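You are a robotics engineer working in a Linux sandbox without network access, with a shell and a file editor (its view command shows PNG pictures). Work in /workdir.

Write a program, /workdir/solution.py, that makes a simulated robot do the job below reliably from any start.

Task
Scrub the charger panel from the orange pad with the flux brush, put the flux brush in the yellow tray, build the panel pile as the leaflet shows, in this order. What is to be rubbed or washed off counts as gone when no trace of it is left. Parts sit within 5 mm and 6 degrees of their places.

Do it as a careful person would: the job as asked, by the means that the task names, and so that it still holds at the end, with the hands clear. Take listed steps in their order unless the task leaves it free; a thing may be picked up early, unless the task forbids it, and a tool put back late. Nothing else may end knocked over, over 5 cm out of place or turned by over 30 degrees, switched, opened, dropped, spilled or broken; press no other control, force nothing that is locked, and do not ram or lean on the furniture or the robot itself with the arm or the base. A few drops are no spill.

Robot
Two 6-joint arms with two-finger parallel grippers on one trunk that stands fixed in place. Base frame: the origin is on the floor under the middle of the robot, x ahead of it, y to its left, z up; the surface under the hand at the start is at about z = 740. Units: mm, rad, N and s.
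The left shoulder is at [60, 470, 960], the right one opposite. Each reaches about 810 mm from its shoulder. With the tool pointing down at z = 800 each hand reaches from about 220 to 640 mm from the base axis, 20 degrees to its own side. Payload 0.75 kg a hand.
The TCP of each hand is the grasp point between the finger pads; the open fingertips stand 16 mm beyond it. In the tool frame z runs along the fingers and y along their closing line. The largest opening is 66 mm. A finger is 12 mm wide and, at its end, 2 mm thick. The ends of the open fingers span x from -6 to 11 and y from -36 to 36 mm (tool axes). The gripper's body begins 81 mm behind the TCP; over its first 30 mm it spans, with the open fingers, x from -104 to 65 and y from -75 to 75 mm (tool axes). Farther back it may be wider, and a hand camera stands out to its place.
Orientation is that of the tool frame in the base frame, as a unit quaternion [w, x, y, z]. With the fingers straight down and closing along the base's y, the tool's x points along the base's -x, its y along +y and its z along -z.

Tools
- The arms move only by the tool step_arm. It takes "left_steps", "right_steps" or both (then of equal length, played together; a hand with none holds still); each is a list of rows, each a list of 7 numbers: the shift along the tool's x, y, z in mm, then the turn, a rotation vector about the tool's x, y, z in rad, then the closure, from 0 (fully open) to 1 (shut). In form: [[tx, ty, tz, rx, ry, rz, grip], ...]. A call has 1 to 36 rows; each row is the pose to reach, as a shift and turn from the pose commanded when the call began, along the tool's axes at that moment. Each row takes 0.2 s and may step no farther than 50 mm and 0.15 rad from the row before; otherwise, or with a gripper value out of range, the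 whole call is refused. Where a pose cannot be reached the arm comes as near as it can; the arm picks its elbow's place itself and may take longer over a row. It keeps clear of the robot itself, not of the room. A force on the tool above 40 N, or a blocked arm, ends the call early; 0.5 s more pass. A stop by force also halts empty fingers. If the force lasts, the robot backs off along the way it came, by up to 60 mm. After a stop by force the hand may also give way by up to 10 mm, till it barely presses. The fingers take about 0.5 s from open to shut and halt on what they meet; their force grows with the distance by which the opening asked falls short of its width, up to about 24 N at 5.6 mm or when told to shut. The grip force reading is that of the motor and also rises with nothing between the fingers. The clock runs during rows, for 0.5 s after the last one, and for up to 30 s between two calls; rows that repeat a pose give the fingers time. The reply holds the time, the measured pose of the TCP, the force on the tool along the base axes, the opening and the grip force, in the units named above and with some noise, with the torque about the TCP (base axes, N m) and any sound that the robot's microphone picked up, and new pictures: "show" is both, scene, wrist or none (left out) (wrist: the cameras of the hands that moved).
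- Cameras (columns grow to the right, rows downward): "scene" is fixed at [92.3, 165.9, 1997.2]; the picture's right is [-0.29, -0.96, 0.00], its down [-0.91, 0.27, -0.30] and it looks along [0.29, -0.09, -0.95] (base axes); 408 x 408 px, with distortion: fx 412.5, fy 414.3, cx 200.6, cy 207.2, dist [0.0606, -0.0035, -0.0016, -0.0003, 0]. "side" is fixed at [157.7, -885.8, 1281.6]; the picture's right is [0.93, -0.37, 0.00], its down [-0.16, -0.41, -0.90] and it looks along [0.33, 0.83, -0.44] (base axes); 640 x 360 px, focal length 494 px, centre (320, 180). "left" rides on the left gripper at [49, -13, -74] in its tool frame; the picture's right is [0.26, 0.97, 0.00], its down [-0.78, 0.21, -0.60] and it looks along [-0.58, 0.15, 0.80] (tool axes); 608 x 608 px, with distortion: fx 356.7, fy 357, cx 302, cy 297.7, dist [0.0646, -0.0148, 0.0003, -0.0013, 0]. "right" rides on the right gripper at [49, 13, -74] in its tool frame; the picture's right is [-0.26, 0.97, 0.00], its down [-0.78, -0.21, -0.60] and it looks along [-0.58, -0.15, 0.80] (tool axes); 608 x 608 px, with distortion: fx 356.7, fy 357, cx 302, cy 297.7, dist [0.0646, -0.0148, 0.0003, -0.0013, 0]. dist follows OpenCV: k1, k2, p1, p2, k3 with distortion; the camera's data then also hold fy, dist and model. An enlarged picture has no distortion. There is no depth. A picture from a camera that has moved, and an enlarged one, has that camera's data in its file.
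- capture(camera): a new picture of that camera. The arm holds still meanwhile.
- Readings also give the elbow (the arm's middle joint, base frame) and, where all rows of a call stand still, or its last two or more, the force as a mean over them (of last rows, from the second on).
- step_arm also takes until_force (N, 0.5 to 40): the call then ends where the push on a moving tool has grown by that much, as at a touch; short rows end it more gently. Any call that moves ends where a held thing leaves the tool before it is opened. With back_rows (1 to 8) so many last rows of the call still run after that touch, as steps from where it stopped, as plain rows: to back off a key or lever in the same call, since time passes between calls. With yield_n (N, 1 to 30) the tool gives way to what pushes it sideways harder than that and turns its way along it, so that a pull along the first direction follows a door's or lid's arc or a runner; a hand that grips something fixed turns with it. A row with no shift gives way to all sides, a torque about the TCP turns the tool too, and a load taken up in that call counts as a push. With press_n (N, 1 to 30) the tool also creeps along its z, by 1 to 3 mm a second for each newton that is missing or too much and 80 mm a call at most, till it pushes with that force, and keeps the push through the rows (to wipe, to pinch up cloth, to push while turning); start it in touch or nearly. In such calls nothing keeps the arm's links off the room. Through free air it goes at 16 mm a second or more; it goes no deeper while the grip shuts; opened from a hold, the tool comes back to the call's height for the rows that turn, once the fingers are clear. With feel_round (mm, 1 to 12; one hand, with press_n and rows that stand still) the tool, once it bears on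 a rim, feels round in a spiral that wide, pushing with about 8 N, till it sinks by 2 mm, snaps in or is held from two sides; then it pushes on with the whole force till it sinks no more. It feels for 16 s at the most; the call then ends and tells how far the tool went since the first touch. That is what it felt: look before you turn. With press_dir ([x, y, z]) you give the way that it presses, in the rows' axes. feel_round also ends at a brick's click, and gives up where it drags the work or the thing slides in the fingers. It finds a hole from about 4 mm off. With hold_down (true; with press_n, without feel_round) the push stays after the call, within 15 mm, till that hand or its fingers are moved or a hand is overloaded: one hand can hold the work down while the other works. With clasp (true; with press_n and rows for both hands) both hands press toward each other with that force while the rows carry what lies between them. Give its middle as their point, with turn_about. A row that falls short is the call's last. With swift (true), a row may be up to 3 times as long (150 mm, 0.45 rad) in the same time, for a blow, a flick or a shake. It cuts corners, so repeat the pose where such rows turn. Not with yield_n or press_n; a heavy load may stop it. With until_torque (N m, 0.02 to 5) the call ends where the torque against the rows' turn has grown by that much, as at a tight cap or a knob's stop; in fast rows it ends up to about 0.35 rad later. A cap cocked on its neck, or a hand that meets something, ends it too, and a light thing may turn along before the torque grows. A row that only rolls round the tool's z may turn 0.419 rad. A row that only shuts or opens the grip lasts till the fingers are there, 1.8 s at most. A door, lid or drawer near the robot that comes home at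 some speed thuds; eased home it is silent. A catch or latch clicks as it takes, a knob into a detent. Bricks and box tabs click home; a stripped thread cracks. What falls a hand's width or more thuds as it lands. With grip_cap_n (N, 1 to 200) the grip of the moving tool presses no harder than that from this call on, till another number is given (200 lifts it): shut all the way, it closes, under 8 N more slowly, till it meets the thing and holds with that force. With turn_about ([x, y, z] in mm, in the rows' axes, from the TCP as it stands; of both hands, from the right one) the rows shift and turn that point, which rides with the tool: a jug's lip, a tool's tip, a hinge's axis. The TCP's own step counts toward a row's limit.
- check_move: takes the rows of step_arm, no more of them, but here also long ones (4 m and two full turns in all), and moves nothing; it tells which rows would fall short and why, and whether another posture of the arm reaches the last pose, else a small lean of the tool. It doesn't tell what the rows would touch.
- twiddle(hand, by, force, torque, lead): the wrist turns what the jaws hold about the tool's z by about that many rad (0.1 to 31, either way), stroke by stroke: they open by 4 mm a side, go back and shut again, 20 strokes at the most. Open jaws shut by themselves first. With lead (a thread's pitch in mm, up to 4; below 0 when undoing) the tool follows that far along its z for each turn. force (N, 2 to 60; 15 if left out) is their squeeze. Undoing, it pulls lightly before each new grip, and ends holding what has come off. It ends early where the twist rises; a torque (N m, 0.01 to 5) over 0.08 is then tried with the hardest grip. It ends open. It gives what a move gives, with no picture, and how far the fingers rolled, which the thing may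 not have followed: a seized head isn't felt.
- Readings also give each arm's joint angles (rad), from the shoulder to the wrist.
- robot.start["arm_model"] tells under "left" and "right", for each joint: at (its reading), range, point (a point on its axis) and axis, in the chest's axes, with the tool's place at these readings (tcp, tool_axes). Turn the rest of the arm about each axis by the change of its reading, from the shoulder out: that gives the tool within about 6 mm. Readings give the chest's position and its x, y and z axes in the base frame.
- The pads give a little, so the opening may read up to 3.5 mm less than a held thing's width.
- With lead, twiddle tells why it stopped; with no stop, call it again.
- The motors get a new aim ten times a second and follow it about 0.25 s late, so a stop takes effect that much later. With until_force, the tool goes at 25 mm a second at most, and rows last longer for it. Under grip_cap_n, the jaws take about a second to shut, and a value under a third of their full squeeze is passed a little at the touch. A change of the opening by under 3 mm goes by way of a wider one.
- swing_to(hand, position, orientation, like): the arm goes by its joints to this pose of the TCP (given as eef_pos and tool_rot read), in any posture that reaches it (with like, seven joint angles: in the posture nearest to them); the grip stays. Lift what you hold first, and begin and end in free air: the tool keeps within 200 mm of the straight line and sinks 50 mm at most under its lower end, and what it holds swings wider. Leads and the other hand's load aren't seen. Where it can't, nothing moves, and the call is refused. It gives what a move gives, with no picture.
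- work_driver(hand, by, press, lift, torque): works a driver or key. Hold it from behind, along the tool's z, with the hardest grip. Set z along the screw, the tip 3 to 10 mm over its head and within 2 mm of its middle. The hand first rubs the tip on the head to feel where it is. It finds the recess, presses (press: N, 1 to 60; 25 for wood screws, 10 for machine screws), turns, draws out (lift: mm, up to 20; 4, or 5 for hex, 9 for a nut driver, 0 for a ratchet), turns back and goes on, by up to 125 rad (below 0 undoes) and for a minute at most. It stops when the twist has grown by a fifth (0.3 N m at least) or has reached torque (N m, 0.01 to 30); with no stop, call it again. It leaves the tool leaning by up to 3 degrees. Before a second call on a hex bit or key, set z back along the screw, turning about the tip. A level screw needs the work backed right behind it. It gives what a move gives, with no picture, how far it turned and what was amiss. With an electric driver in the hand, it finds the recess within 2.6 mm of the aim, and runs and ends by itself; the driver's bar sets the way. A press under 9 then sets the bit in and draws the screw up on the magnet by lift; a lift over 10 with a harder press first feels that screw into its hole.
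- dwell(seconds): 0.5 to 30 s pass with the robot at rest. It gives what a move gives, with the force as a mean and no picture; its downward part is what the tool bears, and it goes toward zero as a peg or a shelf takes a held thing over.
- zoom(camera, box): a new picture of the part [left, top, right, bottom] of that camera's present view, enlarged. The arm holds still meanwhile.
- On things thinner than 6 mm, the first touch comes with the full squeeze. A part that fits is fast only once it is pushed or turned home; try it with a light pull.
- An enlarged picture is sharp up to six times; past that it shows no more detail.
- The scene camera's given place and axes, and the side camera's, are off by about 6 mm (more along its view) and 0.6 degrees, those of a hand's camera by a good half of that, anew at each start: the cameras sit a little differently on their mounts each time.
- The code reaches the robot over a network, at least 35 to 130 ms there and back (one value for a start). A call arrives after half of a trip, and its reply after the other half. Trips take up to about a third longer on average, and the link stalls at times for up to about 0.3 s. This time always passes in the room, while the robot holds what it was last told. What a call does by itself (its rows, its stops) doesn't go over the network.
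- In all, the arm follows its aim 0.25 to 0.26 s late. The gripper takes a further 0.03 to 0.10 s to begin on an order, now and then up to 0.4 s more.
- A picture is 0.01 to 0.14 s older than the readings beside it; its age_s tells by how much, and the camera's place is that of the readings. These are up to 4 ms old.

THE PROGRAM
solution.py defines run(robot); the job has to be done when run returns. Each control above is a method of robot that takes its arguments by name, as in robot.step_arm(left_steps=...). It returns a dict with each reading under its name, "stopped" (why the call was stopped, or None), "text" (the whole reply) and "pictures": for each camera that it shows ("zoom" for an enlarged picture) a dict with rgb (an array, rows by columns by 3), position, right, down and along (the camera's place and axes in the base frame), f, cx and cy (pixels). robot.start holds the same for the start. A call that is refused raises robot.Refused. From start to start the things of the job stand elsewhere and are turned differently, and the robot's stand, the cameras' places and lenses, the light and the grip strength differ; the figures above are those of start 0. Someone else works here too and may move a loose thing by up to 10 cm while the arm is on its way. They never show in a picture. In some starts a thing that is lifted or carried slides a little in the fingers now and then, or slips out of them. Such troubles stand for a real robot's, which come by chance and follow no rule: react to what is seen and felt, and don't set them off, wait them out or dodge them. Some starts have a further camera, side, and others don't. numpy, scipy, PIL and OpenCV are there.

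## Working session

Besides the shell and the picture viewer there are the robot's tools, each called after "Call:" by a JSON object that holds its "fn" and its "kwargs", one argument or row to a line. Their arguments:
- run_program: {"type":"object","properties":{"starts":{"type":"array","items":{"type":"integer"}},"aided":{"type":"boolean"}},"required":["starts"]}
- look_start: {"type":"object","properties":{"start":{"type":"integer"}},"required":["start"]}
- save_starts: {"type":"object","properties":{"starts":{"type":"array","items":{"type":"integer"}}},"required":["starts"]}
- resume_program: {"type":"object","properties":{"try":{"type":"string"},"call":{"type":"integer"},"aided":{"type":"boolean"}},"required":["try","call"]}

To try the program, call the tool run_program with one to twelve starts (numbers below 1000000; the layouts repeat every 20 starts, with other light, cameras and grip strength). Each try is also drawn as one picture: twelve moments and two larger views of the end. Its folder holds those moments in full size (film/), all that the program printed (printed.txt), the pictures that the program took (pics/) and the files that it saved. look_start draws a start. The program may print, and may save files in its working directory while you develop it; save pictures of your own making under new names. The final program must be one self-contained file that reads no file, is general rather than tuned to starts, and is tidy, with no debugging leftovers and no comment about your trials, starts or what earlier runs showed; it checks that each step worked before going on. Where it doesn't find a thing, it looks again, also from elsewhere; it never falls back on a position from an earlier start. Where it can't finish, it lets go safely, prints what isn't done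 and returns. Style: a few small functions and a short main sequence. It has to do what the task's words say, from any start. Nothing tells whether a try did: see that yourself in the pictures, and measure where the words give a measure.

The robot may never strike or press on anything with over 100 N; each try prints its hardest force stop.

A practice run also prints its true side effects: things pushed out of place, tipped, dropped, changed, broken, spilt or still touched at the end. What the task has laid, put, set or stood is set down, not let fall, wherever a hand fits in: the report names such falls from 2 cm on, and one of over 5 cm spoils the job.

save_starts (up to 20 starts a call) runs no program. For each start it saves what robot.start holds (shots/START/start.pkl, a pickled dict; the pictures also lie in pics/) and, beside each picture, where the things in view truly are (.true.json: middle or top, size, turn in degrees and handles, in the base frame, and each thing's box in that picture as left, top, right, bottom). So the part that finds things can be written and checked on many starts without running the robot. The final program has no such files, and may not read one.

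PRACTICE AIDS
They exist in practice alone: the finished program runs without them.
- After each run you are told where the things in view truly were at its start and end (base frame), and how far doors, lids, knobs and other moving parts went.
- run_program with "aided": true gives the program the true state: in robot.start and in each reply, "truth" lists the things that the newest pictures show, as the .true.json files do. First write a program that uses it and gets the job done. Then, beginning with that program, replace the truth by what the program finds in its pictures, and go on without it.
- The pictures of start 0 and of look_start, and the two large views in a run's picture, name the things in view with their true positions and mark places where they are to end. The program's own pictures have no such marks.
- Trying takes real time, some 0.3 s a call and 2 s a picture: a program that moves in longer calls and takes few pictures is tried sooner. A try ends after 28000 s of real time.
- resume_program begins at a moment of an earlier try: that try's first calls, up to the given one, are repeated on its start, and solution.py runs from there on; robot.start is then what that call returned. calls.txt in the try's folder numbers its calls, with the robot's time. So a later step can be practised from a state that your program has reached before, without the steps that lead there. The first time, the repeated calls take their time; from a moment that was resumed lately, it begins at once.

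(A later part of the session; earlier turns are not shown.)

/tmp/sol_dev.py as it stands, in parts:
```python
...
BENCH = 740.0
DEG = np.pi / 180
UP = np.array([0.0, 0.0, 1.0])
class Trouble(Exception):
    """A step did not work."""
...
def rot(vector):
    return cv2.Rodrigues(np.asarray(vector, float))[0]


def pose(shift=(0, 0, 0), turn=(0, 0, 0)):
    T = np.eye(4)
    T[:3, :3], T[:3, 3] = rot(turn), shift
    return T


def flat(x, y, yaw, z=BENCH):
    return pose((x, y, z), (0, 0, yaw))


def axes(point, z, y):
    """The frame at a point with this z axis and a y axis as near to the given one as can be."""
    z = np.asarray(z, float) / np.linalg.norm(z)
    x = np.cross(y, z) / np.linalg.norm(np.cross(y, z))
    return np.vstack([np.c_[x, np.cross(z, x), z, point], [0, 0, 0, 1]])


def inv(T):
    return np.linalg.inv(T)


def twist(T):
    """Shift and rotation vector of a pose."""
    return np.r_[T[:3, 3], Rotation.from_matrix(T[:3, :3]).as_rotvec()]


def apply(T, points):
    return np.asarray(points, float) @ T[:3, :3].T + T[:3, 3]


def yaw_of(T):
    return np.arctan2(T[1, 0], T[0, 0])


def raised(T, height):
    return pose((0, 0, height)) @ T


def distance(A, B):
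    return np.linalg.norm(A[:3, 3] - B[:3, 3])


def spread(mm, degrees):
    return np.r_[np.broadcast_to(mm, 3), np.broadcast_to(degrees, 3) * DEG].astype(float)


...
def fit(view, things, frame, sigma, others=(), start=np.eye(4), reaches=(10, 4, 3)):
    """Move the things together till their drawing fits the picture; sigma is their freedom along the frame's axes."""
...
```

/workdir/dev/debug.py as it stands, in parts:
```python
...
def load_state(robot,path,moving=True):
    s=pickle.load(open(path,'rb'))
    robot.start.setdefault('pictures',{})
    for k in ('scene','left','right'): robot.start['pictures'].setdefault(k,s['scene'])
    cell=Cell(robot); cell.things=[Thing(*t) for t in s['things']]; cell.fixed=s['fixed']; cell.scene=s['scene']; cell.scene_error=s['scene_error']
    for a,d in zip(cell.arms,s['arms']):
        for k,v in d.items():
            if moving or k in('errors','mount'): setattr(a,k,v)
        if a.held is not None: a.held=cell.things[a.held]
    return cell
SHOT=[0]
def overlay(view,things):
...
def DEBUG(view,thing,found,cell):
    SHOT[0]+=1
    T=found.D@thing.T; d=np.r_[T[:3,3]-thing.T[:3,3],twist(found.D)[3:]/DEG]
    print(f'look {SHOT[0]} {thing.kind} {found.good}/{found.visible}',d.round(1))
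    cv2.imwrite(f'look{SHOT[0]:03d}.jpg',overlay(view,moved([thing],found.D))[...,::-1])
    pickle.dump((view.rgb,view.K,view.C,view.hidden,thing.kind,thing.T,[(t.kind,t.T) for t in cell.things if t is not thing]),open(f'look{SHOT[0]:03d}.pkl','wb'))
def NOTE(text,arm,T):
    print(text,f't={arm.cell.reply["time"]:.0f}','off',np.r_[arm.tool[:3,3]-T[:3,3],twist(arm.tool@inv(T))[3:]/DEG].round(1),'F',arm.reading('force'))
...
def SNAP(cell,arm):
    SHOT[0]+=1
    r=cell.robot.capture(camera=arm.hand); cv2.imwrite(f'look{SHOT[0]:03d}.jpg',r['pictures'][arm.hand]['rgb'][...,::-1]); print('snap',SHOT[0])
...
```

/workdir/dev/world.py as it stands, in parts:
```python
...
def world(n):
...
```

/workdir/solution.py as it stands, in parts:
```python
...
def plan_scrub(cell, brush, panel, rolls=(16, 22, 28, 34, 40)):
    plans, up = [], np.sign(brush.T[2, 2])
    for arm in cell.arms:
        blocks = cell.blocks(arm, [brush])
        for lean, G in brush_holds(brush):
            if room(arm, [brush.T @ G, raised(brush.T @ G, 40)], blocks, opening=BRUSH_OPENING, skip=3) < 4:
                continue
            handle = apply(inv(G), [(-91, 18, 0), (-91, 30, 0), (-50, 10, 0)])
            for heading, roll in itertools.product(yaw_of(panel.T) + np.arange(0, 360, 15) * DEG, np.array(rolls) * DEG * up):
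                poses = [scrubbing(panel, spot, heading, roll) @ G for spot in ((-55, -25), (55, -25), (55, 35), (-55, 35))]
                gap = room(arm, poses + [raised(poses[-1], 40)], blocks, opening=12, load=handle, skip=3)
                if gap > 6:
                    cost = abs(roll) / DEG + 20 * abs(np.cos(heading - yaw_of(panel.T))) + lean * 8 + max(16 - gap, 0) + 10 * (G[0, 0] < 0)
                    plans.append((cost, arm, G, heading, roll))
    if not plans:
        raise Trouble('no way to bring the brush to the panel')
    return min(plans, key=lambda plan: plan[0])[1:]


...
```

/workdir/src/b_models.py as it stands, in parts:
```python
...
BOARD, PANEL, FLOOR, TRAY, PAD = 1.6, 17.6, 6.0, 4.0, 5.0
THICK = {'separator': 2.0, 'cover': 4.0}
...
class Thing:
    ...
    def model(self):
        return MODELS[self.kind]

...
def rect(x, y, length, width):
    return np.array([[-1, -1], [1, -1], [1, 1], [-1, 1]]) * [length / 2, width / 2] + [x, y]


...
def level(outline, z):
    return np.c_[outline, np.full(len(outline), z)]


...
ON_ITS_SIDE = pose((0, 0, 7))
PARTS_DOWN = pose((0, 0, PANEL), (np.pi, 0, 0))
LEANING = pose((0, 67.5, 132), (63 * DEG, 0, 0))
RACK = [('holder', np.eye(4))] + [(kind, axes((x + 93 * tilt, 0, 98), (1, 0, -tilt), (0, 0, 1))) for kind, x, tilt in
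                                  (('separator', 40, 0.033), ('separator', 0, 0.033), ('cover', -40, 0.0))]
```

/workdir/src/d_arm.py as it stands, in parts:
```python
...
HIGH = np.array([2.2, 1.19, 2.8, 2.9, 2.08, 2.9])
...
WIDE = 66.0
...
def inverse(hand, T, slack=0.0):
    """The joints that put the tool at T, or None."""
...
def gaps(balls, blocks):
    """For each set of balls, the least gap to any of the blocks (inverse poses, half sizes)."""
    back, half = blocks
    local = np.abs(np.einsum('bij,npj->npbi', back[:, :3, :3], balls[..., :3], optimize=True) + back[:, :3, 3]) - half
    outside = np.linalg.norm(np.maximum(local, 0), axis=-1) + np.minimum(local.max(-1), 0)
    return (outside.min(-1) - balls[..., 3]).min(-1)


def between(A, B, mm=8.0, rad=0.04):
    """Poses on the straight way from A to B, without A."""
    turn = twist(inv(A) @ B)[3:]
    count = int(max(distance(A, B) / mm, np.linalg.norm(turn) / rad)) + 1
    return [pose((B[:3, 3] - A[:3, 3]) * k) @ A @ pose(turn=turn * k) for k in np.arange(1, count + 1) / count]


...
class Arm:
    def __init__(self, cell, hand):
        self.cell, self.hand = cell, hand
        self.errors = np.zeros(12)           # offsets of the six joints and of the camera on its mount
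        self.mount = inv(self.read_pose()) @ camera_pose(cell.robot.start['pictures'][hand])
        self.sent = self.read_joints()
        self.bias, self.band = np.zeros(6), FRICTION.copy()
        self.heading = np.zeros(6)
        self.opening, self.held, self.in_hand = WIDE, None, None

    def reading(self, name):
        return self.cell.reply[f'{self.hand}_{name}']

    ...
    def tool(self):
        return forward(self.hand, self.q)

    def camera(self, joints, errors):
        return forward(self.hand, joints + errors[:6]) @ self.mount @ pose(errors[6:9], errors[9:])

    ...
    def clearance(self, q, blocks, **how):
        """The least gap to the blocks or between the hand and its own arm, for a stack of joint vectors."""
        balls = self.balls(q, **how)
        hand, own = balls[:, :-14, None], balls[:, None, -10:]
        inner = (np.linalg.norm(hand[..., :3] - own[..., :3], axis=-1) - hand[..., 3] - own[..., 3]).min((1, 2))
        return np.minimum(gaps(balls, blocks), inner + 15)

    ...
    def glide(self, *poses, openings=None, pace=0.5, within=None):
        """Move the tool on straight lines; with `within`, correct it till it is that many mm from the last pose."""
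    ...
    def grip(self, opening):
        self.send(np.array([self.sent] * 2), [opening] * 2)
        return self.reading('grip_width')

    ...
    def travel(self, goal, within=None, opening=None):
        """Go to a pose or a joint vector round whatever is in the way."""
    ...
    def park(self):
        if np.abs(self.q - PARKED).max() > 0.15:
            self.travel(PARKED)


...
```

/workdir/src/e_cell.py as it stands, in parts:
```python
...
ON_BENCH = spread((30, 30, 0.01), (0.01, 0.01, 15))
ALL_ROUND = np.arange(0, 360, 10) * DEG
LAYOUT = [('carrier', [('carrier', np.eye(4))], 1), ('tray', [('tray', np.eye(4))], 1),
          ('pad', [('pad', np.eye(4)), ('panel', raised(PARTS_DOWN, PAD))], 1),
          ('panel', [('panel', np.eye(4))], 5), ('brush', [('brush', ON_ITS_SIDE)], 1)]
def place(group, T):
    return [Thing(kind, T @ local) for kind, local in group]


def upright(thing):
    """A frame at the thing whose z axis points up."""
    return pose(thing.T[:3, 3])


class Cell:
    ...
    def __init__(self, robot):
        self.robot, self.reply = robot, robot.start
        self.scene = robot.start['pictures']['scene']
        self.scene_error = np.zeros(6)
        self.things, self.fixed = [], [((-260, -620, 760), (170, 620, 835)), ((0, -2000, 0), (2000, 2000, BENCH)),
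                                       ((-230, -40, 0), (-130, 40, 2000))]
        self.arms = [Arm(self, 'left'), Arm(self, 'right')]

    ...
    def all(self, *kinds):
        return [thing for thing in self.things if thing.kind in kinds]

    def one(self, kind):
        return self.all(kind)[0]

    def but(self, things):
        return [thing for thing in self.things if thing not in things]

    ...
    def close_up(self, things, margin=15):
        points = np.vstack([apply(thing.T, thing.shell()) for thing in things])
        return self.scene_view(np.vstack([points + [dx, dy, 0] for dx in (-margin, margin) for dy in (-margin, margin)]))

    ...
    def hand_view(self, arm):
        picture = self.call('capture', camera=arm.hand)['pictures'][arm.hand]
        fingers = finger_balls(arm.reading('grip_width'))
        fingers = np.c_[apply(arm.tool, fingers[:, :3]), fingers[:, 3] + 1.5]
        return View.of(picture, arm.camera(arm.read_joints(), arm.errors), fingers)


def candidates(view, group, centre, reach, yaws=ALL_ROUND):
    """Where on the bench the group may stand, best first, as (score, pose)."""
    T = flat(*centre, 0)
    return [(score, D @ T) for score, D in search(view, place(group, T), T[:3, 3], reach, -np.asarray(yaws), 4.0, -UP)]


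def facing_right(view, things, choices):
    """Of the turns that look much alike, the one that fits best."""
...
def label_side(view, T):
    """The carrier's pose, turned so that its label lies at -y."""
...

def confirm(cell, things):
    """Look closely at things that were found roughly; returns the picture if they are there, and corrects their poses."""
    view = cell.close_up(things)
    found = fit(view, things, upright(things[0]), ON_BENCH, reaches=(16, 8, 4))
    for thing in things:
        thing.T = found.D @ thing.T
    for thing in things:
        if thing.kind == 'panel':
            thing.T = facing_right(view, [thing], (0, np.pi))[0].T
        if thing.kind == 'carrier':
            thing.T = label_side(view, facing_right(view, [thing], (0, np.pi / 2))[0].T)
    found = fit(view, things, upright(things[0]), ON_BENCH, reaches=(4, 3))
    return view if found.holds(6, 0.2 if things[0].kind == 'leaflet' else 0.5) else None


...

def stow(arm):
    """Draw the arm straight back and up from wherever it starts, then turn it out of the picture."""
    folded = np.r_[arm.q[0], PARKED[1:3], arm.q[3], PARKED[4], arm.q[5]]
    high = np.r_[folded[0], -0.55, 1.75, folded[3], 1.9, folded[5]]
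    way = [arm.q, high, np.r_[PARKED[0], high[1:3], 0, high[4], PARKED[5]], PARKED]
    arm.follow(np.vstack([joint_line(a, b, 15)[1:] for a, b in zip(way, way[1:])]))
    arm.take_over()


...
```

```bash
cd /workdir; cp -r src /tmp/src_old; python - <<'E'
s=open('src/e_cell.py').read()
a=s.index("def confirm(cell, things):"); b=s.index("def stow(arm):")
s=s[:a]+'''def confirm(cell, things, sigma=ON_BENCH, others=()):
    """Look closely at things that were found roughly; returns the picture if they are there, and corrects their poses."""
    view, first = cell.close_up(things), things[0]
    shift(things, fit(view, things, upright(first), sigma, others, reaches=(16, 8, 4)).D)
    if first.kind == 'carrier':
        shift(things, label_side(view, facing_right(view, things, (0, np.pi / 2))[0].T) @ inv(first.T))
    for thing in things:
        if thing.kind == 'panel' and first.kind != 'carrier':
            thing.T = facing_right(view, [thing], (0, np.pi))[0].T
    found = fit(view, things, upright(first), sigma, others, reaches=(4, 3))
    shift(things, found.D)
    DEBUG(view, first, replace(found, D=np.eye(4)), cell)
    return view if found.holds(6, 0.2 if first.kind == 'leaflet' else 0.5) else None


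def discover(cell, guesses, known, sigma=ON_BENCH, patience=4):
    """Look closely at the best guesses that are none of the known things; yields those that hold, with their pictures."""
    tried = []
    for _, things in sorted(guesses, key=lambda guess: -guess[0]):
        first = things[0]
        if first.T[0, 3] < 180 or any(other.kind == first.kind and np.linalg.norm((first.T - other.T)[:2, 3]) < 50 for other in known + tried):
            continue
        tried += [replace(first), first]
        view = confirm(cell, things, sigma)
        if view:
            yield things, view
        elif not (patience := patience - 1):
            return


def survey(cell):
    """Find all the things, and from them the shelf and the wall cabinet."""
    sights = []
    for name, group, count in LAYOUT + [('rack', RACK, 1), ('leaflet', [('leaflet', LEANING)], 1)]:
        middle = np.mean([thing.T[:2, 3] for thing in cell.all('panel', 'carrier')] or [(480, 0)], axis=0)
        centre, reach, yaws = {'rack': (middle + [0, 370], 180, np.arange(-130, -49, 5) * DEG),
                               'leaflet': (middle + [200, -60], 200, np.arange(-110, -69, 5) * DEG)}.get(name, ((480, 0), 560, ALL_ROUND))
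        for attempt in range(3):
            overview = cell.overview() if attempt or not sights else overview
            found = list(itertools.islice(discover(cell, candidates(overview, group, centre, reach, yaws), cell.things), count))
            cell.things += [thing for things, _ in found for thing in things]
            sights, count = sights + found, count - len(found)
            if not count:
                break
        else:
            raise Trouble(f'no {name} was found')
    left = cell.one('holder').T[1, 3] + 150
    cell.fixed += [((middle[0], left, 0), (2000, 2000, 2000)), ((middle[0] + 290, -2000, 1050), (2000, 2000, 2000))]
    cell.area = cv2.convexHull(np.float32(np.vstack([apply(t.T, t.shell())[:, :2] for t in cell.but(cell.all('leaflet'))])))
    return sights


def open_groups(cell):
    """The things that can be seen from above, in groups that move as one."""
    rack = cell.one('holder')
    standing = [sheet for sheet in cell.all(*THICK) if sheet not in cell.pile and distance(sheet.T, rack.T) < 120]
    groups = [[cell.one('carrier')] + cell.pile, [rack] + standing]
    return groups + [[thing] for thing in cell.but(sum(groups, []) + cell.all('leaflet') + [arm.held for arm in cell.arms])]


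def follow_up(cell, things, sigma=ON_BENCH, view=None):
    """Correct the poses of things that are about where they were; tells whether they are."""
    view = view or cell.close_up(things)
    found = fit(view, things, upright(things[0]), sigma, neighbours(cell, things), reaches=(14, 6, 3))
    DEBUG(view, things[0], found, cell)
    if found.holds(6, 0.6):
        shift(things, found.D)
    return found.holds(6, 0.6)


def find_again(cell, things):
    """Search the whole bench for things that were moved or have fallen."""
    first = things[0]
    heights = [0, max([FLOOR] + [sheet.T[2, 3] - BENCH + 1 for sheet in cell.pile if sheet.kind != 'panel'])]
    shapes = [[(first.kind, raised(way, height))] for way in RESTING.get(first.kind, []) for height in heights]
    foot = inv(flat(*first.T[:2, 3], yaw_of(first.T)))
    known = [thing for thing in cell.but(things) if thing not in cell.pile[:len(cell.pile) // 3 * 3]]
    for _ in range(2):
        overview = cell.overview()
        guesses = [guess for group in shapes or [[(thing.kind, foot @ thing.T) for thing in things]]
                   for guess in candidates(overview, group, (480, 0), 560)]
        for found, _ in discover(cell, guesses, known, ANYHOW if shapes else ON_BENCH, 6):
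            return shift(things, found[0].T @ inv(first.T))
    raise Trouble(f'the {first.kind} was not found again')


def refresh(cell):
    """Look at everything anew."""
    lost = [things for things in open_groups(cell) if not follow_up(cell, things, ANYHOW if things[0].kind in RESTING else ON_BENCH)]
    for things in sorted(lost, key=lambda things: things[0].kind == 'pad'):
        find_again(cell, things)


'''+s[b:]
s=s.replace('''ALL_ROUND = np''','''ANYHOW = spread((30, 30, 10), (3, 3, 15))
ALL_ROUND = np''')
s=s.replace('''def upright(thing):''','''def shift(things, D):
    for thing in things:
        thing.T = D @ thing.T


def neighbours(cell, things, reach=260):
    return [other for other in cell.but(things) if distance(other.T, things[0].T) < reach and other.kind != 'leaflet']


def upright(thing):''')
s=s.replace('''    """Where on the bench the group may stand, best first, as (score, pose)."""
    T = flat(*centre, 0)
    return [(score, D @ T) for''','''    """Where on the bench the group may stand, as (score, things)."""
    T = flat(*centre, 0)
    return [(score, place(group, D @ T)) for''')
s=s.replace("""        self.things, self.fixed = [], [((-260, -620, 760), (170, 620, 835)), ((0, -2000, 0), (2000, 2000, BENCH)),
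                                       ((-230, -40, 0), (-130, 40, 2000))]
""","""        self.things, self.pile, self.area = [], [], None
        self.fixed = [((0, -2000, 0), (2000, 2000, BENCH)), ((-260, -620, 760), (170, 620, 835)), ((-230, -40, 0), (-130, 40, 2000))]
""")
open('src/e_cell.py','w').write(s)
s=open('src/b_models.py').read()
s=s.replace("LEANING =","""RESTING = {'panel': [np.eye(4), PARTS_DOWN], 'brush': [ON_ITS_SIDE, ON_ITS_SIDE @ pose(turn=(np.pi, 0, 0))],
           'separator': [pose((0, 0, 1))], 'cover': [pose((0, 0, 2))]}
LEANING =""")
open('src/b_models.py','w').write(s)
s=open('src/d_arm.py').read()
s=s.replace("self.opening, self.held, self.in_hand = WIDE, None, None","self.opening, self.held, self.in_hand, self.width, self.came_from = WIDE, None, None, 0.0, None")
open('src/d_arm.py','w').write(s)
E
cat > src/f_panels.py <<'E'


# ---------------------------------------------------------------- taking and setting down

NEAR = spread((15, 15, 3), (0.7, 0.7, 8))
IN_HAND = spread(8, 8)


@dataclass
class Hold:
    G: np.ndarray        # the tool's pose in the thing's frame
    opening: float
    widths: tuple        # the least and the most that the shut fingers may read
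    cost: float


def room(arm, poses, blocks, **how):
    """The least gap on the way through these tool poses; far below zero where the arm cannot follow them."""
    path = []
    for T in poses:
        path.append(inverse(arm.hand, T))
        if path[-1] is None or np.abs(path[-1] - path[-min(2, len(path))]).max() > 1.1:
            return -1000.0
    return min(arm.clearance(path, blocks, **how).min(), 5 + 20 * (HIGH - np.abs(path))[:, [3, 5]].min())


def backed(T, way):
    return T @ pose((0, 0, -way))


def clear_height(cell, T):
    """How far a thing at T has to be raised to be free of the carrier's posts, or of its neighbours."""
    return max(35.0, BENCH + 95 - T[2, 3]) if distance(cell.one('carrier').T, T) < 130 else 35.0


def look(cell, arm, thing, sigma=NEAR):
    """Correct a thing's pose from a picture of the hand's camera."""
    view = cell.hand_view(arm)
    for reaches in ((12, 5, 3), (32, 14, 6, 3)):
        found = fit(view, [thing], upright(thing), sigma, neighbours(cell, [thing]), reaches=reaches)
        DEBUG(view, thing, found, cell)
        if found.holds(min(10, len(thing.model.marks) // 6), 0.55):
            return shift([thing], found.D)
    raise Trouble(f'the {thing.kind} is not where it was')


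def approach(cell, arm, thing, T, opening, sigma=NEAR):
    """Bring the hand to where it sees the thing and has a straight way on to T, and look."""
    blocks = cell.blocks(arm, [thing])
    options = [backed(T, 75), raised(backed(T, 45), 25), raised(T, 60), backed(T, 40), raised(T, 25)]
    arm.travel(next((V for V in options if room(arm, [V, *between(V, T, 20)], blocks, opening=opening, skip=3) > 4), T), opening=opening)
    look(cell, arm, thing, sigma)


def grasp(arm, thing, least, most):
    arm.width = arm.grip(0)
    SAY('width', arm.width)
    if not least <= arm.width <= most:
        raise Trouble(f'the fingers missed the {thing.kind}')
    arm.held, arm.in_hand = thing, inv(arm.tool) @ thing.T


def holding(arm):
    return arm.held is not None and arm.reading('grip_width') > 0.45 * arm.width


def check_hold(cell, arm):
    """Feel that the thing is still in the fingers and, for a panel held from above, see how it lies in them."""
    if not holding(arm):
        raise Trouble(f'the {arm.held.kind} has slipped out of the fingers')
    if arm.held.kind == 'panel' and arm.width > 6:
        look(cell, arm, arm.held, IN_HAND)
        arm.in_hand = inv(arm.tool) @ arm.held.T


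def take(cell, arm, thing, hold):
    """Take a thing from above and lift it clear."""
    approach(cell, arm, thing, raised(thing.T @ hold.G, 18), hold.opening)
    arm.glide(raised(thing.T @ hold.G, 18), within=2.5)
    look(cell, arm, thing)
    T, arm.came_from = thing.T @ hold.G, thing.T
    arm.glide(raised(T, 13), pace=0.2, within=1.2)
    arm.glide(T, pace=0.15)
    NOTE('at hold', arm, T)
    if arm.tool[2, 3] - T[2, 3] > 3.5:
        raise Trouble(f'the fingers did not get down beside the {thing.kind}')
    grasp(arm, thing, *hold.widths)
    arm.glide(raised(T, clear_height(cell, thing.T)), pace=0.25)
    check_hold(cell, arm)


def carry(cell, arm, goal):
    """Bring the held thing over its goal."""
    arm.travel(raised(goal, clear_height(cell, goal)) @ inv(arm.in_hand))
    check_hold(cell, arm)


def set_down(cell, arm, goal, within=0.9):
    T, height = goal @ inv(arm.in_hand), clear_height(cell, goal)
    arm.glide(raised(T, height), raised(T, 22), pace=0.3, within=2.5 * within)
    arm.glide(raised(T, 6), pace=0.15, within=within)
    NOTE('over goal', arm, raised(T, 6))
    arm.glide(T, pace=0.1)
    NOTE('at goal', arm, T)
    arm.held.T, arm.held = goal, None
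    arm.grip(arm.width + 8)
    arm.glide(raised(T, 14), pace=0.12)
    arm.glide(raised(T, height), pace=0.4)


def panel_holds():
    """The ways to hold a panel by one of its transformers, the tool leaning about its closing line."""
    holds = []
    for x, (closing, middle, opening, widths, cost), sign, lean in itertools.product(
            (-60, -20, 20, 60), (((1, 0, 0), (5.3, -8), 34, (16, 26), 0), ((0, 1, 0), (4, -7), 25, (12, 19), 8)), (1, -1),
            np.array([0, 12, -12, 24, -24, 32, -32, 39, -39, 46, -46]) * DEG):
        z = rot(np.multiply(closing, lean)) @ -UP
        tips = np.array([x + middle[0], middle[1], 5.5 + 6 * abs(np.sin(lean))]) + z * [5, 5, 0]
        G = axes(tips, z, np.multiply(closing, sign)) @ pose((-2.5, 0, -16))
        holds.append(Hold(G, opening, widths, cost + 25 * lean ** 2 + abs(x) / 10))
    return holds


PANEL_HOLDS = panel_holds()


def hold_rooms(cell, panel, T):
    """The room that each hold leaves each arm over a panel at T."""
    rooms, height = [], clear_height(cell, T)
    for arm in cell.arms:
        blocks = cell.blocks(arm, [panel])
        rooms.append([room(arm, [raised(T @ hold.G, h) for h in (0, height / 2, height)], blocks, opening=hold.opening, skip=3)
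                      for hold in PANEL_HOLDS])
    return np.array(rooms)


def best_hold(cell, *rooms):
    """Cost, arm and hold for a move between places with these rooms."""
    least = np.min(rooms, axis=0)
    costs = np.where(least > 4, [hold.cost for hold in PANEL_HOLDS] + 2 * np.maximum(12 - least, 0), np.inf)
    arm, hold = np.unravel_index(costs.argmin(), costs.shape)
    return costs.min(), cell.arms[arm], PANEL_HOLDS[hold]
E
cat > src/g_plates.py <<'E'


# ---------------------------------------------------------------- plates pinched at an edge

THIN = (0.4, 6)


@dataclass
class Pinch:
    point: tuple         # where the fingers cross the edge, in the thing's frame
    inward: tuple        # the way from there into the plate
    span: float          # how far off the opposite support is
    depth: float
    angle: float         # of the fingers, in the plate's plane
    side: int            # on which side of the plate the tool's y axis lies

    def edge(self, T):
        """A frame on the edge of the plate lying at T: x into the plate, z up."""
        normal = T[:3, 2] * np.sign(T[2, 2])
        return axes(apply(T, self.point), normal, np.cross(normal, T[:3, :3] @ self.inward))

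    @property
    def G(self):
        tips = np.add(self.point, np.multiply(self.inward, self.depth))
        return axes(tips, rot(UP * self.angle) @ self.inward, UP * self.side) @ pose((-2.5, 0, -16))


def hinged(span, tilt, drop=0.0):
    """An edge's pose in its frame when the plate is tilted about its opposite support, which lies `drop` lower."""
    return pose((span, 0, -drop), (0, tilt, 0)) @ pose((-span, 0, drop))


def laying(pinch, G, goal, tilt, steep, height):
    """Tool poses that bring the far edge down first, then lower the near edge on the lower finger and draw out."""
    E = pinch.edge(goal)
    local = inv(E) @ goal @ G
    depth = apply(local, (2.5, 0, 16))[0]
    down = E @ hinged(pinch.span, tilt) @ local
    last = E @ pose((min(10, depth / 2), 0, 3), (0, steep, 0)) @ pose((-depth, 0, WIDE / 2)) @ local
    way = E[:3, 0]
    return [raised(down, height), down, last, pose(-18 * way + UP) @ last, pose(-35 * way + 45 * UP) @ last]


def best_laying(cell, arm, pinch, goal, blocks, least):
    """The flattest way to lay a plate at its goal that leaves the arm room, as (cost, tilt, steep)."""
    best, height, G = (np.inf, 0, 0), clear_height(cell, goal), pinch.G
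    for tilt in np.arange(10, 51, 5) * DEG:
        above, down = laying(pinch, G, goal, tilt, tilt, height)[:2]
        first = room(arm, [above, down], blocks, opening=0, skip=3)
        if first < 5:
            continue
        for steep in max(tilt, least) + np.arange(0, 25, 6) * DEG:
            last, out, away = laying(pinch, G, goal, tilt, steep, height)[2:]
            gap = min(first, room(arm, [down, *between(down, last, 30, 0.2), out, away], blocks, opening=WIDE, skip=4) + 4)
            if gap >= 5 and steep < tilt + 30 * DEG:
                best = min(best, ((tilt + steep) / DEG / 3 + 2 * max(14 - gap, 0), tilt, steep))
        if tilt / DEG / 1.5 > best[0]:
            break
    return best


def measure_plate(cell, arm):
    """See from above how the pinched plate lies in the fingers."""
    check_hold(cell, arm)
    plate = arm.held
    view = cell.close_up([plate])
    for reaches in ((16, 6, 3), (45, 16, 6, 3)):
        found = fit(view, [plate], plate.T, spread((12, 12, 0.4), (0.3, 0.3, 6)), neighbours(cell, [plate]), reaches=reaches)
        DEBUG(view, plate, found, cell)
        if found.holds(8, 0.6):
            arm.in_hand = inv(arm.tool) @ found.D @ plate.T
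            return


def lay(cell, arm, pinch, goal, tilt, steep):
    def poses():
        return laying(pinch, inv(arm.in_hand), goal, tilt, steep, clear_height(cell, goal))

    arm.travel(poses()[0])
    measure_plate(cell, arm)
    above, down, last, out, away = poses()
    arm.glide(raised(above, -12), pace=0.3, within=1.0)
    NOTE('above', arm, raised(above, -12))
    for T in between(raised(above, -12), raised(down, 1), 22):
        arm.glide(T, pace=0.15)
        NOTE('down', arm, T)
    check_hold(cell, arm)
    arm.held.T, arm.held = goal, None
    way = between(down, last, 4, 0.02)
    arm.glide(*way, openings=np.minimum(np.linspace(4, 1.3 * WIDE, len(way)), WIDE), pace=0.2)
    NOTE('last', arm, last)
    SNAP(cell, arm)
    arm.glide(out, pace=0.2)
    arm.glide(away, pace=0.4)


# ---------------------------------------------------------------- sheets

SHEET_OPENING = 26.0


def sheet_goals(T):
    """The poses in which a sheet lies the same as at T."""
    return [T @ pose(turn=turn) for turn in np.vstack([np.zeros(3), np.eye(3) * np.pi])]


def drawing_out(sheet, pinch):
    """Tool poses from above the standing sheet to the pinch, and up out of the rack."""
    return [sheet.T @ pose((0, way, 0)) @ pinch.G for way in (45, 0, 58)]


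def plan_sheet(cell, sheet, goal):
    plans = []
    for arm in cell.arms:
        blocks = cell.blocks(arm, [sheet])
        for x, angle, side in itertools.product((0, -22, 22, -44, 44), np.array([0, -20, 20, -38, 38]) * DEG, (1, -1)):
            pinch, cost = Pinch((x, 93, 0), (0, -1, 0), 172, 22, angle, side), abs(x) / 10 + abs(angle) * 10
            if cost + 12 > min([plan[0] for plan in plans], default=np.inf) or room(arm, drawing_out(sheet, pinch), blocks, opening=SHEET_OPENING) < 5:
                continue
            for T in sheet_goals(goal):
                more, tilt, steep = best_laying(cell, arm, pinch, T, blocks, 22 * DEG)
                plans.append((cost + more, arm, pinch, T, tilt, steep))
    best = min(plans, key=lambda plan: plan[0], default=[np.inf])
    if best[0] == np.inf:
        raise Trouble(f'no way to bring the {sheet.kind} to the carrier')
    return best[1:]


def move_sheet(cell, sheet, goal):
    arm, pinch, goal, tilt, steep = plan_sheet(cell, sheet, goal)
    SAY(arm.hand, pinch, tilt / DEG, steep / DEG)
    arm.travel(raised(drawing_out(sheet, pinch)[0], 25), opening=SHEET_OPENING)
    look(cell, arm, sheet, spread((3, 3, 1), (0.5, 0.5, 1)))
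    above, at, up = drawing_out(sheet, pinch)
    arm.glide(above, within=2)
    arm.glide(at, pace=0.25, within=2)
    NOTE('at sheet', arm, at)
    grasp(arm, sheet, *THIN)
    arm.glide(up, pace=0.2)
    lay(cell, arm, pinch, goal, tilt, steep)


# ---------------------------------------------------------------- turning a panel over

LIFT_OPENINGS = np.linspace(36, 6, 7)


def panel_pinches():
    """The places on a panel's edges where a finger fits in between the parts, with their costs."""
    long_edges = [(-43, ((-7.5, 0), (-3, -20), (-12.5, 20), (-2, -38), (-15, 38))), (43, ((7, 0), (3, -20), (9.5, 20), (-2, -40), (10, 40)))]
    sites = [((x + step, y), (0, -np.sign(y)), 86, angle) for y, ways in long_edges for x, angle in ways for step in (0, -40, 40)]
    sites += [((80, -32), (-1, 0), 160, angle) for angle in (0, -20, 20, -40)] + [((-80, 32), (1, 0), 160, angle) for angle in (0, -20, -40)]
    return [(np.hypot(*point) / 5 + abs(angle) / 4, Pinch((*point, BOARD / 2), (*inward, 0), span, 14, angle * DEG, side))
            for point, inward, span, angle in sites for side in (1, -1)]


def lifting(panel, pinch, tilt):
    """Tool poses that put the lower finger under the edge, then raise that edge about the far parts till the board lies along it."""
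    E = pinch.edge(panel.T)
    local = inv(E) @ panel.T @ pinch.G
    edges = [hinged(pinch.span - 9, angle, 15)[:3, 3] for angle in np.linspace(0, tilt, len(LIFT_OPENINGS))]
    slack = np.linspace(4.5, -1, len(edges))
    poses = [E @ pose(edge, (0, tilt, 0)) @ pose((0, 0, opening / 2 - gap)) @ local for edge, opening, gap in zip(edges, LIFT_OPENINGS, slack)]
    return [backed(poses[0], 28)] + poses


def lift_options(cell, panel):
    """The ways to pick up a panel that lies parts down, best first, as (cost, arm, pinch, tilt)."""
    options = []
    for arm in cell.arms:
        blocks = cell.blocks(arm, [panel])
        for cost, pinch in panel_pinches():
            ways = []
            for tilt in np.arange(30, 56, 5) * DEG:
                poses = lifting(panel, pinch, tilt)
                gap = room(arm, poses + [raised(poses[-1], 35)], blocks, opening=LIFT_OPENINGS[0], skip=4)
                if gap > 4:
                    ways.append((cost + tilt / DEG / 2 + 2 * max(12 - gap, 0), arm, pinch, tilt))
            options += sorted(ways, key=lambda way: way[0])[:1]
    return sorted(options, key=lambda option: option[0])


def lift_by_edge(cell, arm, panel, pinch, tilt):
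    approach(cell, arm, panel, lifting(panel, pinch, tilt)[0], LIFT_OPENINGS[0])
    arm.glide(lifting(panel, pinch, tilt)[0], within=2.5)
    look(cell, arm, panel)
    near, under, *rising = lifting(panel, pinch, tilt)
    arm.glide(backed(under, 18), pace=0.2, within=1.0)
    arm.glide(under, pace=0.15)
    NOTE('under', arm, under)
    SNAP(cell, arm)
    arm.glide(*rising, openings=LIFT_OPENINGS[1:], pace=0.15)
    NOTE('risen', arm, rising[-1])
    SNAP(cell, arm)
    grasp(arm, panel, *THIN)
    arm.in_hand = inv(pinch.G)
    arm.glide(raised(arm.tool, 35), pace=0.25)
    SNAP(cell, arm)
    check_hold(cell, arm)
E
cat > src/h_brush.py <<'E'


# ---------------------------------------------------------------- the brush

BRISTLES = (57, -31.8)
PATCHES = (-41, 0, 41)


def brush_holds(brush):
    """Holds on the slanted neck from above, the tool leaning towards the handle."""
    up, across = np.sign(brush.T[2, 2]), np.array([0.56, 0.83, 0])
    for lean, side in itertools.product(np.array([0, 10, 20, 30]) * DEG, (1, -1)):
        z = rot(-across * lean * up) @ (-UP * up)
        tips = np.array([7, -2, 0]) + z * (5.3 - 6 * np.sin(lean)) / np.cos(lean)
        yield Hold(axes(tips, z, across * side) @ pose((-2.5, 0, -16)), 30, (6, 16), lean * 10)


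def strokes(panel, middle, heading, roll):
    """Poses of the brush, rolled onto one edge of its bristles, that sweep it sideways over one patch of the panel."""
    along = (panel.T[:3, :3].T @ [np.cos(heading), np.sin(heading), 0])[:2]
    sideways = np.array([along[1], -along[0]])
    spots = [(middle, 4)] + [np.clip((middle, 4) + 45 * side * sideways + lane * along, (middle - 21, -26), (middle + 21, 33))
                             for lane in (0, 10, -10) for side in (1, -1)]
    rolled = pose(turn=(np.pi / 2 - roll, 0, 0)) @ pose((-BRISTLES[0], -BRISTLES[1], 5 * np.sign(roll)))
    return [flat(*apply(panel.T, (*spot, 0))[:2], heading, panel.T[2, 3]) @ rolled for spot in spots]


def best_strokes(arm, G, panel, middle, blocks):
    """The strokes for a patch with the brush as upright as there is room for, and their cost."""
    best, handle = (np.inf, None), apply(inv(G), [(-91, 18, 0), (-91, 30, 0), (-50, 10, 0)])
    for roll in np.arange(16, 65, 8):
        for heading in np.arange(0, 360, 10) * DEG if roll < best[0] else []:
            poses = strokes(panel, middle, heading, -np.sign(G[2, 2]) * roll * DEG)
            gap = room(arm, [T @ G for T in [raised(poses[0], 30)] + poses], blocks, opening=12, load=handle, skip=3)
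            cost = roll + 2 * max(14 - gap, 0)
            if gap > 5 and cost < best[0]:
                best = cost, poses
    return best


def tray_goal(cell, arm, G):
    """The room and the pose for laying the brush in the middle of the tray, whichever way round suits the arm."""
    blocks, lying = cell.blocks(arm, cell.all('brush')), RESTING['brush'][int(G[2, 2] > 0)]
    goals = [cell.one('tray').T @ flat(0, 0, turn * DEG, TRAY) @ lying for turn in (90, -90)]
    return max(((room(arm, [raised(T @ G, 35), T @ G], blocks, opening=20, skip=3), T) for T in goals), key=lambda way: way[0])


def take_brush(cell, panel=None):
    """Take the brush in a hold that suits the tray and, if one is given, the panel."""
    brush, plans = cell.one('brush'), []
    for arm in cell.arms:
        blocks = cell.blocks(arm, [brush])
        for hold in brush_holds(brush):
            gap = room(arm, [brush.T @ hold.G, raised(brush.T @ hold.G, 35)], blocks, opening=hold.opening, skip=3)
            if gap > 1 and tray_goal(cell, arm, hold.G)[0] > 4:
                scrubbing = np.mean([best_strokes(arm, hold.G, panel, middle, blocks)[0] for middle in PATCHES]) if panel else 0
                plans.append((hold.cost + 2 * max(10 - gap, 0) + scrubbing, arm, hold))
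    cost, arm, hold = min(plans, key=lambda plan: plan[0], default=(np.inf, None, None))
    if cost == np.inf:
        raise Trouble('no way to take the brush')
    SAY('brush', cost, arm.hand, hold.cost)
    take(cell, arm, brush, hold)
    return arm


def scrub_patch(cell, arm, panel, middle):
    G = inv(arm.in_hand)
    poses = best_strokes(arm, G, panel, middle, cell.blocks(arm, [arm.held]))[1]
    if not poses:
        raise Trouble('no way to bring the brush to the panel')
    centre, *turns_at = [T @ G for T in poses]
    SAY('patch', middle, twist(poses[0])[3:] / DEG)
    arm.travel(raised(centre, 30))
    arm.glide(raised(centre, 8), pace=0.3, within=1.5)
    for depth in (1, 3, 5, 7):
        arm.glide(raised(centre, -depth), pace=0.12)
        lag = arm.tool[2, 3] - centre[2, 3] + depth
        NOTE(f'touch {depth}', arm, raised(centre, -depth))
        if lag > 2:
            break
    depth = np.clip(depth + 3 - lag, -3, 7)
    arm.glide(*[raised(T, -depth) for T in turns_at * 2 + [centre]], pace=0.35)
    NOTE('scrubbed', arm, raised(centre, -depth))
    arm.glide(raised(centre, 30))
    check_hold(cell, arm)


def dirty_patches(cell, panel):
    """Where one of the panel's four like boards is browner than the cleanest of them."""
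    view = cell.close_up([panel])
    if not follow_up(cell, [panel], view=view):
        raise Trouble('the panel is not where it was')
    grid = np.mgrid[-79.75:80:0.5, -31.75:38:0.5].transpose(1, 2, 0)
    pixels = np.float32(view.pixels(apply(panel.T, level(grid.reshape(-1, 2), 0)))).reshape(grid.shape)
    boards = np.float32(cv2.remap(view.rgb, pixels, None, cv2.INTER_LINEAR)).reshape(4, 80, -1, 3)
    plain = (boards[..., 1].min(0) > 0.6 * np.median(boards[..., 1])) & (boards.max((0, 3)) < 250)
    plain[:5] = plain[-5:] = False
    smooth = np.array([cv2.GaussianBlur(board * plain[..., None], (0, 0), 5) for board in boards]) + 3
    tints = smooth[..., :2] / smooth[..., 2:]
    haze = ((tints - tints.min(0)) * [1, 3]).min(-1).reshape(grid.shape[:2])
    SAY('haze', [haze[np.abs(grid[..., 0] - middle) < 28].max() for middle in PATCHES])
    return [middle for middle in PATCHES if haze[np.abs(grid[..., 0] - middle) < 28].max() > 0.045]


def scrub(cell):
    """Scrub till no flux is seen, and then once more all over for what is too faint to see."""
    pad = cell.one('pad')
    panel = min([p for p in cell.all('panel') if p.T[2, 2] < 0], key=lambda p: distance(p.T, pad.T))
    arm, dirty = take_brush(cell, panel), PATCHES
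    for _ in range(4):
        for middle in dirty:
            scrub_patch(cell, arm, panel, middle)
        arm.park()
        dirty = dirty_patches(cell, panel)
        if not dirty:
            for middle in PATCHES:
                scrub_patch(cell, arm, panel, middle)
            return
    raise Trouble('flux is left on the panel')


def put_brush_away(cell):
    brush, tray = cell.one('brush'), cell.one('tray')
    if brush in [arm.held for arm in cell.arms] or not in_tray(brush, tray):
        arm = next((arm for arm in cell.arms if arm.held), None) or take_brush(cell)
        if not follow_up(cell, [tray]):
            raise Trouble('the tray is not where it was')
        goal = tray_goal(cell, arm, inv(arm.in_hand))[1]
        carry(cell, arm, goal)
        set_down(cell, arm, goal, 2.5)
        arm.park()
    view = cell.close_up([tray])
    if not (follow_up(cell, [tray], view=view) and follow_up(cell, [brush], view=view) and in_tray(brush, tray)):
        raise Trouble('the brush does not lie in the tray')


def in_tray(brush, tray):
    return np.all(np.abs(apply(inv(tray.T) @ brush.T, brush.model.marks)) < (49, 117, 26))
E
cat > src/i_pile.py <<'E'


# ---------------------------------------------------------------- the pile

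def leaflet():
    """The parts of the pile from the bottom up, each with its pose in the carrier."""
    floor = FLOOR
    for sheet in ('separator', 'separator', 'cover'):
        yield 'panel', pose((0, 45.5, floor))
        yield 'panel', pose((0, -45.5, floor))
        yield sheet, pose((0, 0, floor + PANEL + THICK[sheet] / 2))
        floor += PANEL + THICK[sheet]


def free_spots(cell, panel):
    """Poses on the pad or the bench where the panel lies clear of everything, those between the arms first."""
    pad, shell = cell.one('pad'), level(panel.shell(20), 0)
    on_pad = [pad.T @ flat(0, 0, yaw, PAD) for yaw in (0, np.pi)]
    grid = [flat(x, y, yaw * DEG) for x in range(240, 660, 30) for y in range(-360, 420, 30) for yaw in range(0, 360, 30)
            if cv2.pointPolygonTest(cell.area, (x, y), True) > 30]
    spots = []
    for poses, without in ((on_pad, [panel, pad]), (sorted(grid, key=lambda T: abs(T[1, 3]) + T[0, 3] / 3), [panel])):
        back, half = cell.blocks(without=without)
        spots += [T for T in poses if min(cv2.pointPolygonTest(cell.area, point, True) for point in apply(T, level(rect(0, 0, 160, 86), 0))[:, :2].tolist()) > -15
                  and gaps(level(apply(T, shell[:, :3]), 0)[None], (back[1:], half[1:]))[0] > 14]
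    return spots


def plan_hop(cell, panels, target):
    """The best move to a free spot from which a panel can be brought to where the target's rooms are."""
    plans = []
    for panel in panels:
        start, count = hold_rooms(cell, panel, panel.T), 0
        for spot in free_spots(cell, panel)[:150]:
            rooms = hold_rooms(cell, panel, spot)
            cost, arm, hold = best_hold(cell, start, rooms)
            plans.append((cost + best_hold(cell, rooms, target)[0], arm, panel, hold, spot))
            count += plans[-1][0] < np.inf
            if count > 12:
                break
        if count:
            return min(plans, key=lambda plan: plan[0])[1:]
    return None


def plan_turning(cell, panel, target):
    """The best way to turn a panel over onto a free spot, if possible one from which it can go on to the target."""
    options, plans = lift_options(cell, panel)[:24], []
    for spot in free_spots(cell, panel)[:250] if options else []:
        onward = None
        for cost, arm, pinch, lift in options:
            more, tilt, steep = best_laying(cell, arm, pinch, spot, cell.blocks(arm, [panel]), 30 * DEG)
            if more < np.inf:
                onward = onward or min(best_hold(cell, hold_rooms(cell, panel, spot), target)[0], 80)
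                plans.append((cost + more + onward, onward < 80, arm, pinch, lift, spot, tilt, steep))
        if sum(plan[1] for plan in plans) > 12:
            break
    return min(plans, key=lambda plan: plan[0])[2:] if plans else None


def move_panel(cell, arm, panel, hold, goal):
    seen = panel.T
    take(cell, arm, panel, hold)
    if distance(seen, goal) < 30:
        goal = arm.came_from @ inv(seen) @ goal
    carry(cell, arm, goal)
    set_down(cell, arm, goal)
    arm.park()


def turn_over(cell, panel, arm, pinch, lift, spot, tilt, steep):
    SAY('turn', arm.hand, pinch, lift / DEG, twist(spot), tilt / DEG, steep / DEG)
    lift_by_edge(cell, arm, panel, pinch, lift)
    lay(cell, arm, pinch, spot, tilt, steep)
    arm.park()
    if not follow_up(cell, [panel]):
        raise Trouble('the panel does not lie where it was laid')


def choose(cell, goal):
    """The next thing to do to fill a panel's place: (function, its arguments, the panel if that brings it there)."""
    loose = [panel for panel in cell.all('panel') if panel not in cell.pile]
    astray = [p for p in loose if distance(p.T, cell.one('carrier').T) < 130 or p.T[2, 3] > BENCH + PAD + 4 + PANEL * (p.T[2, 2] < 0)]
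    face_up = [panel for panel in astray or loose if panel.T[2, 2] > 0]
    other = cell.one('carrier').T @ pose((0, -apply(inv(cell.one('carrier').T), goal[:3, 3])[1], goal[2, 3] - BENCH + 20))
    plans = []
    for panel in face_up:
        start = hold_rooms(cell, panel, panel.T)
        cost, arm, hold = best_hold(cell, start, hold_rooms(cell, panel, goal))
        plans.append((cost + 15 * (best_hold(cell, start, hold_rooms(cell, panel, other))[0] < np.inf), arm, panel, hold, goal))
    if plans and min(plan[0] for plan in plans) < np.inf:
        plan = min(plans, key=lambda plan: plan[0])[1:]
        return move_panel, plan, plan[1]
    target = hold_rooms(cell, loose[0], goal)
    for panel in [panel for panel in astray or loose if panel not in face_up]:
        if plan := plan_turning(cell, panel, target):
            return turn_over, (panel, *plan), None
    if plan := plan_hop(cell, face_up, target):
        return move_panel, plan, None
    raise Trouble('no way to bring a panel to the carrier')


def in_place(cell, thing, local):
    """Look from above whether a thing lies in its place in the carrier."""
    carrier = cell.one('carrier')
    view = cell.close_up([carrier])
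    if not (follow_up(cell, [carrier], view=view) and follow_up(cell, [thing], view=view)):
        raise Trouble(f'the {thing.kind} does not lie in the carrier')
    goals = [carrier.T @ local] if thing.kind == 'panel' else sheet_goals(carrier.T @ local)
    off = min((twist(inv(goal) @ thing.T) for goal in goals), key=lambda off: np.linalg.norm(off[3:]))
    SAY('off', thing.kind, off / spread(1, 1))
    TRUE(cell)
    return np.linalg.norm(off[:2]) < (2.5 if thing.kind == 'panel' else 4.5) and np.linalg.norm(off[3:]) < 2 * DEG


def add_panel(cell, local):
    for _ in range(5):
        action, arguments, panel = choose(cell, cell.one('carrier').T @ local)
        SAY('next', action.__name__, [a.hand if isinstance(a, Arm) else twist(a.T).round(1) if isinstance(a, Thing) else (a.cost, a.G[:3, 2:].T) if isinstance(a, Hold) else '' for a in arguments])
        action(cell, *arguments)
        if panel and in_place(cell, panel, local):
            return cell.pile.append(panel)
    raise Trouble('the panel does not lie in its place')


def add_sheet(cell, kind, local):
    carrier = cell.one('carrier')
    sheet = min([sheet for sheet in cell.all(kind) if sheet not in cell.pile], key=lambda sheet: distance(sheet.T, carrier.T))
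    if distance(sheet.T, carrier.T) > 130:
        move_sheet(cell, sheet, carrier.T @ local)
        for arm in cell.arms:
            arm.park()
    if not in_place(cell, sheet, local):
        raise Trouble(f'the {kind} does not lie in its place')
    cell.pile.append(sheet)
E
cat > dev/t10.py <<'E'
from world import *
import time
def SAY(*a): pass
def dry(n):
    c=world(n); t0=time.time(); print('layout',n,flush=True)
    panel=[p for p in c.all('panel') if p.T[2,2]<0][0]
    S.take=lambda cell,arm,thing,hold: print('  brush',arm.hand,round(hold.cost,1),[(round(r[0]),round(yaw_of(r[1][0])/DEG)) for m in PATCHES for r in [best_strokes(arm,hold.G,panel,m,cell.blocks(arm,[thing]))]]) or setattr(thing,'T',tray_goal(cell,arm,hold.G)[1])
    try: take_brush(c,panel)
    except Trouble as e: print('  ',e); c.one('brush').T=c.one('tray').T@flat(0,0,np.pi/2,TRAY)@ON_ITS_SIDE
    out=[]
    for kind,local in leaflet():
        goal=c.one('carrier').T@local
        if kind!='panel':
            s=min([s for s in c.all(kind) if s not in c.pile],key=lambda s:distance(s.T,goal)); s.T=goal; c.pile.append(s); continue
        while True:
            t1=time.time()
            try: action,args,p=choose(c,goal)
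            except Trouble as e: print('  ',' '.join(out),e); return
            dt=f'[{time.time()-t1:.0f}s]' if time.time()-t1>3 else ''
            if action is move_panel:
                arm,pn,hold,T=args; pn.T=T; out.append(f"{arm.hand[0].upper()}{hold.cost:.0f}"+('' if p else f'hop({T[0,3]:.0f},{T[1,3]:.0f},{yaw_of(T)/DEG:.0f})')+dt)
            else:
                pn,arm,pinch,lift,T,tilt,steep=args; pn.T=T
                out.append(f"FLIP{arm.hand[0].upper()}({pinch.point[0]:.0f},{pinch.point[1]:.0f},a{pinch.angle/DEG:.0f},lift{lift/DEG:.0f})->({T[0,3]:.0f},{T[1,3]:.0f},{yaw_of(T)/DEG:.0f},t{tilt/DEG:.0f},s{steep/DEG:.0f})"+dt)
            if p: c.pile.append(p); break
    print('  ',' '.join(out),f'{time.time()-t0:.0f}s',flush=True)
for n in sys.argv[1:]: dry(int(n))
E
python - <<'E'
s=open('/workdir/dev/world.py').read()
s=s.replace("    return cell\n","    cell.area = cv2.convexHull(np.float32(np.vstack([apply(t.T, t.shell())[:, :2] for t in cell.but(cell.all('leaflet'))])))\n    return cell\n")
open('/workdir/dev/world.py','w').write(s)
s=open('/workdir/dev/debug.py').read()
s+='''def SAY(*a): print(*a)
def TRUE(cell): pass
'''
open('/workdir/dev/debug.py','w').write(s)
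s=open('/workdir/src/i_pile.py').read()
s=s.replace("""    pad, shell = cell.one('pad'), level(panel.shell(20), 0)
""","""    pad, shell = cell.one('pad'), panel.shell(20)
""").replace("shell[:, :3]","shell")
open('/workdir/src/i_pile.py','w').write(s)
E
cd dev; export OMP_NUM_THREADS=1; (python t10.py 0 1 2 3 4 > /tmp/a.txt 2>&1 &) ; sleep 2; timeout 500 python t10.py 5 6 7 8 9 > /tmp/b.txt 2>&1; cat /tmp/a.txt /tmp/b.txt | grep -v "^brush"
```

```text
layout 0
  brush right 3.5 [(16, 10), (16, 10), (16, 10)]
   L14 R10 L14 L6 FLIPL(-8,-43,a0,lift35)->(389,37,-87,t30,s36) L14 R2hop(389,37,-87)[4s] L6 12s
layout 1
  brush right 3.5 [(16, 10), (16, 20), (16, 20)]
   L18 L6 L14 FLIPL(-8,-43,a0,lift40)->(370,33,-92,t35,s41)[3s] L6 R2hop(370,33,-92)[25s] L14 R6hop(420,-150,180)[4s] L14 37s
layout 2
  brush right 1.7 [(42, 80), (56, 80), (63, 80)]
   L2 L2 L2 R14 R22 FLIPR(-80,32,a0,lift30)->(286,70,92,t20,s30)[5s] L2 14s
layout 3
  brush right 1.7 [(16, 0), (16, 0), (16, 0)]
   R10 R3 FLIPR(-8,-43,a0,lift35)->(385,-81,-94,t30,s36)[3s] R10 R14 L2hop(390,120,-60)[24s] R10 L14 34s
layout 4
layout 5
   no way to take the brush
   L3 L2 L6 R18 R30 FLIPL(80,-32,a0,lift35)->(290,104,77,t25,s48)[4s] L2 11s
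layout 6
  brush right 1.7 [(23, 20), (23, 0), (24, 0)]
   L6 L18 FLIPL(80,-32,a0,lift35)->(389,27,85,t20,s30)[4s] L6 R2hop(389,27,85)[25s] L18 R3hop(420,-150,0)[4s] R14 L3hop(389,27,85)[23s] L14 61s
layout 7
  brush right 1.7 [(16, 0), (17, 0), (19, 0)]
   R14 L6 R14 L6 L18 FLIPR(32,-43,a0,lift35)->(388,-10,-90,t30,s36) R3 8s
layout 8
  brush right 1.7 [(24, 0), (40, 60), (43, 50)]
   L6 L2 L6 L18 FLIPL(80,-32,a0,lift35)->(332,99,97,t20,s30)[4s] L6 R6hop(332,99,-83)[5s] L2 15s
layout 9
  brush right 0.0 [(51, 70), (52, 70), (56, 70)]
   R10 L6 L10 R3 L18 FLIPL(80,-32,a0,lift35)->(300,2,76,t20,s30)[4s] R2 12s
```

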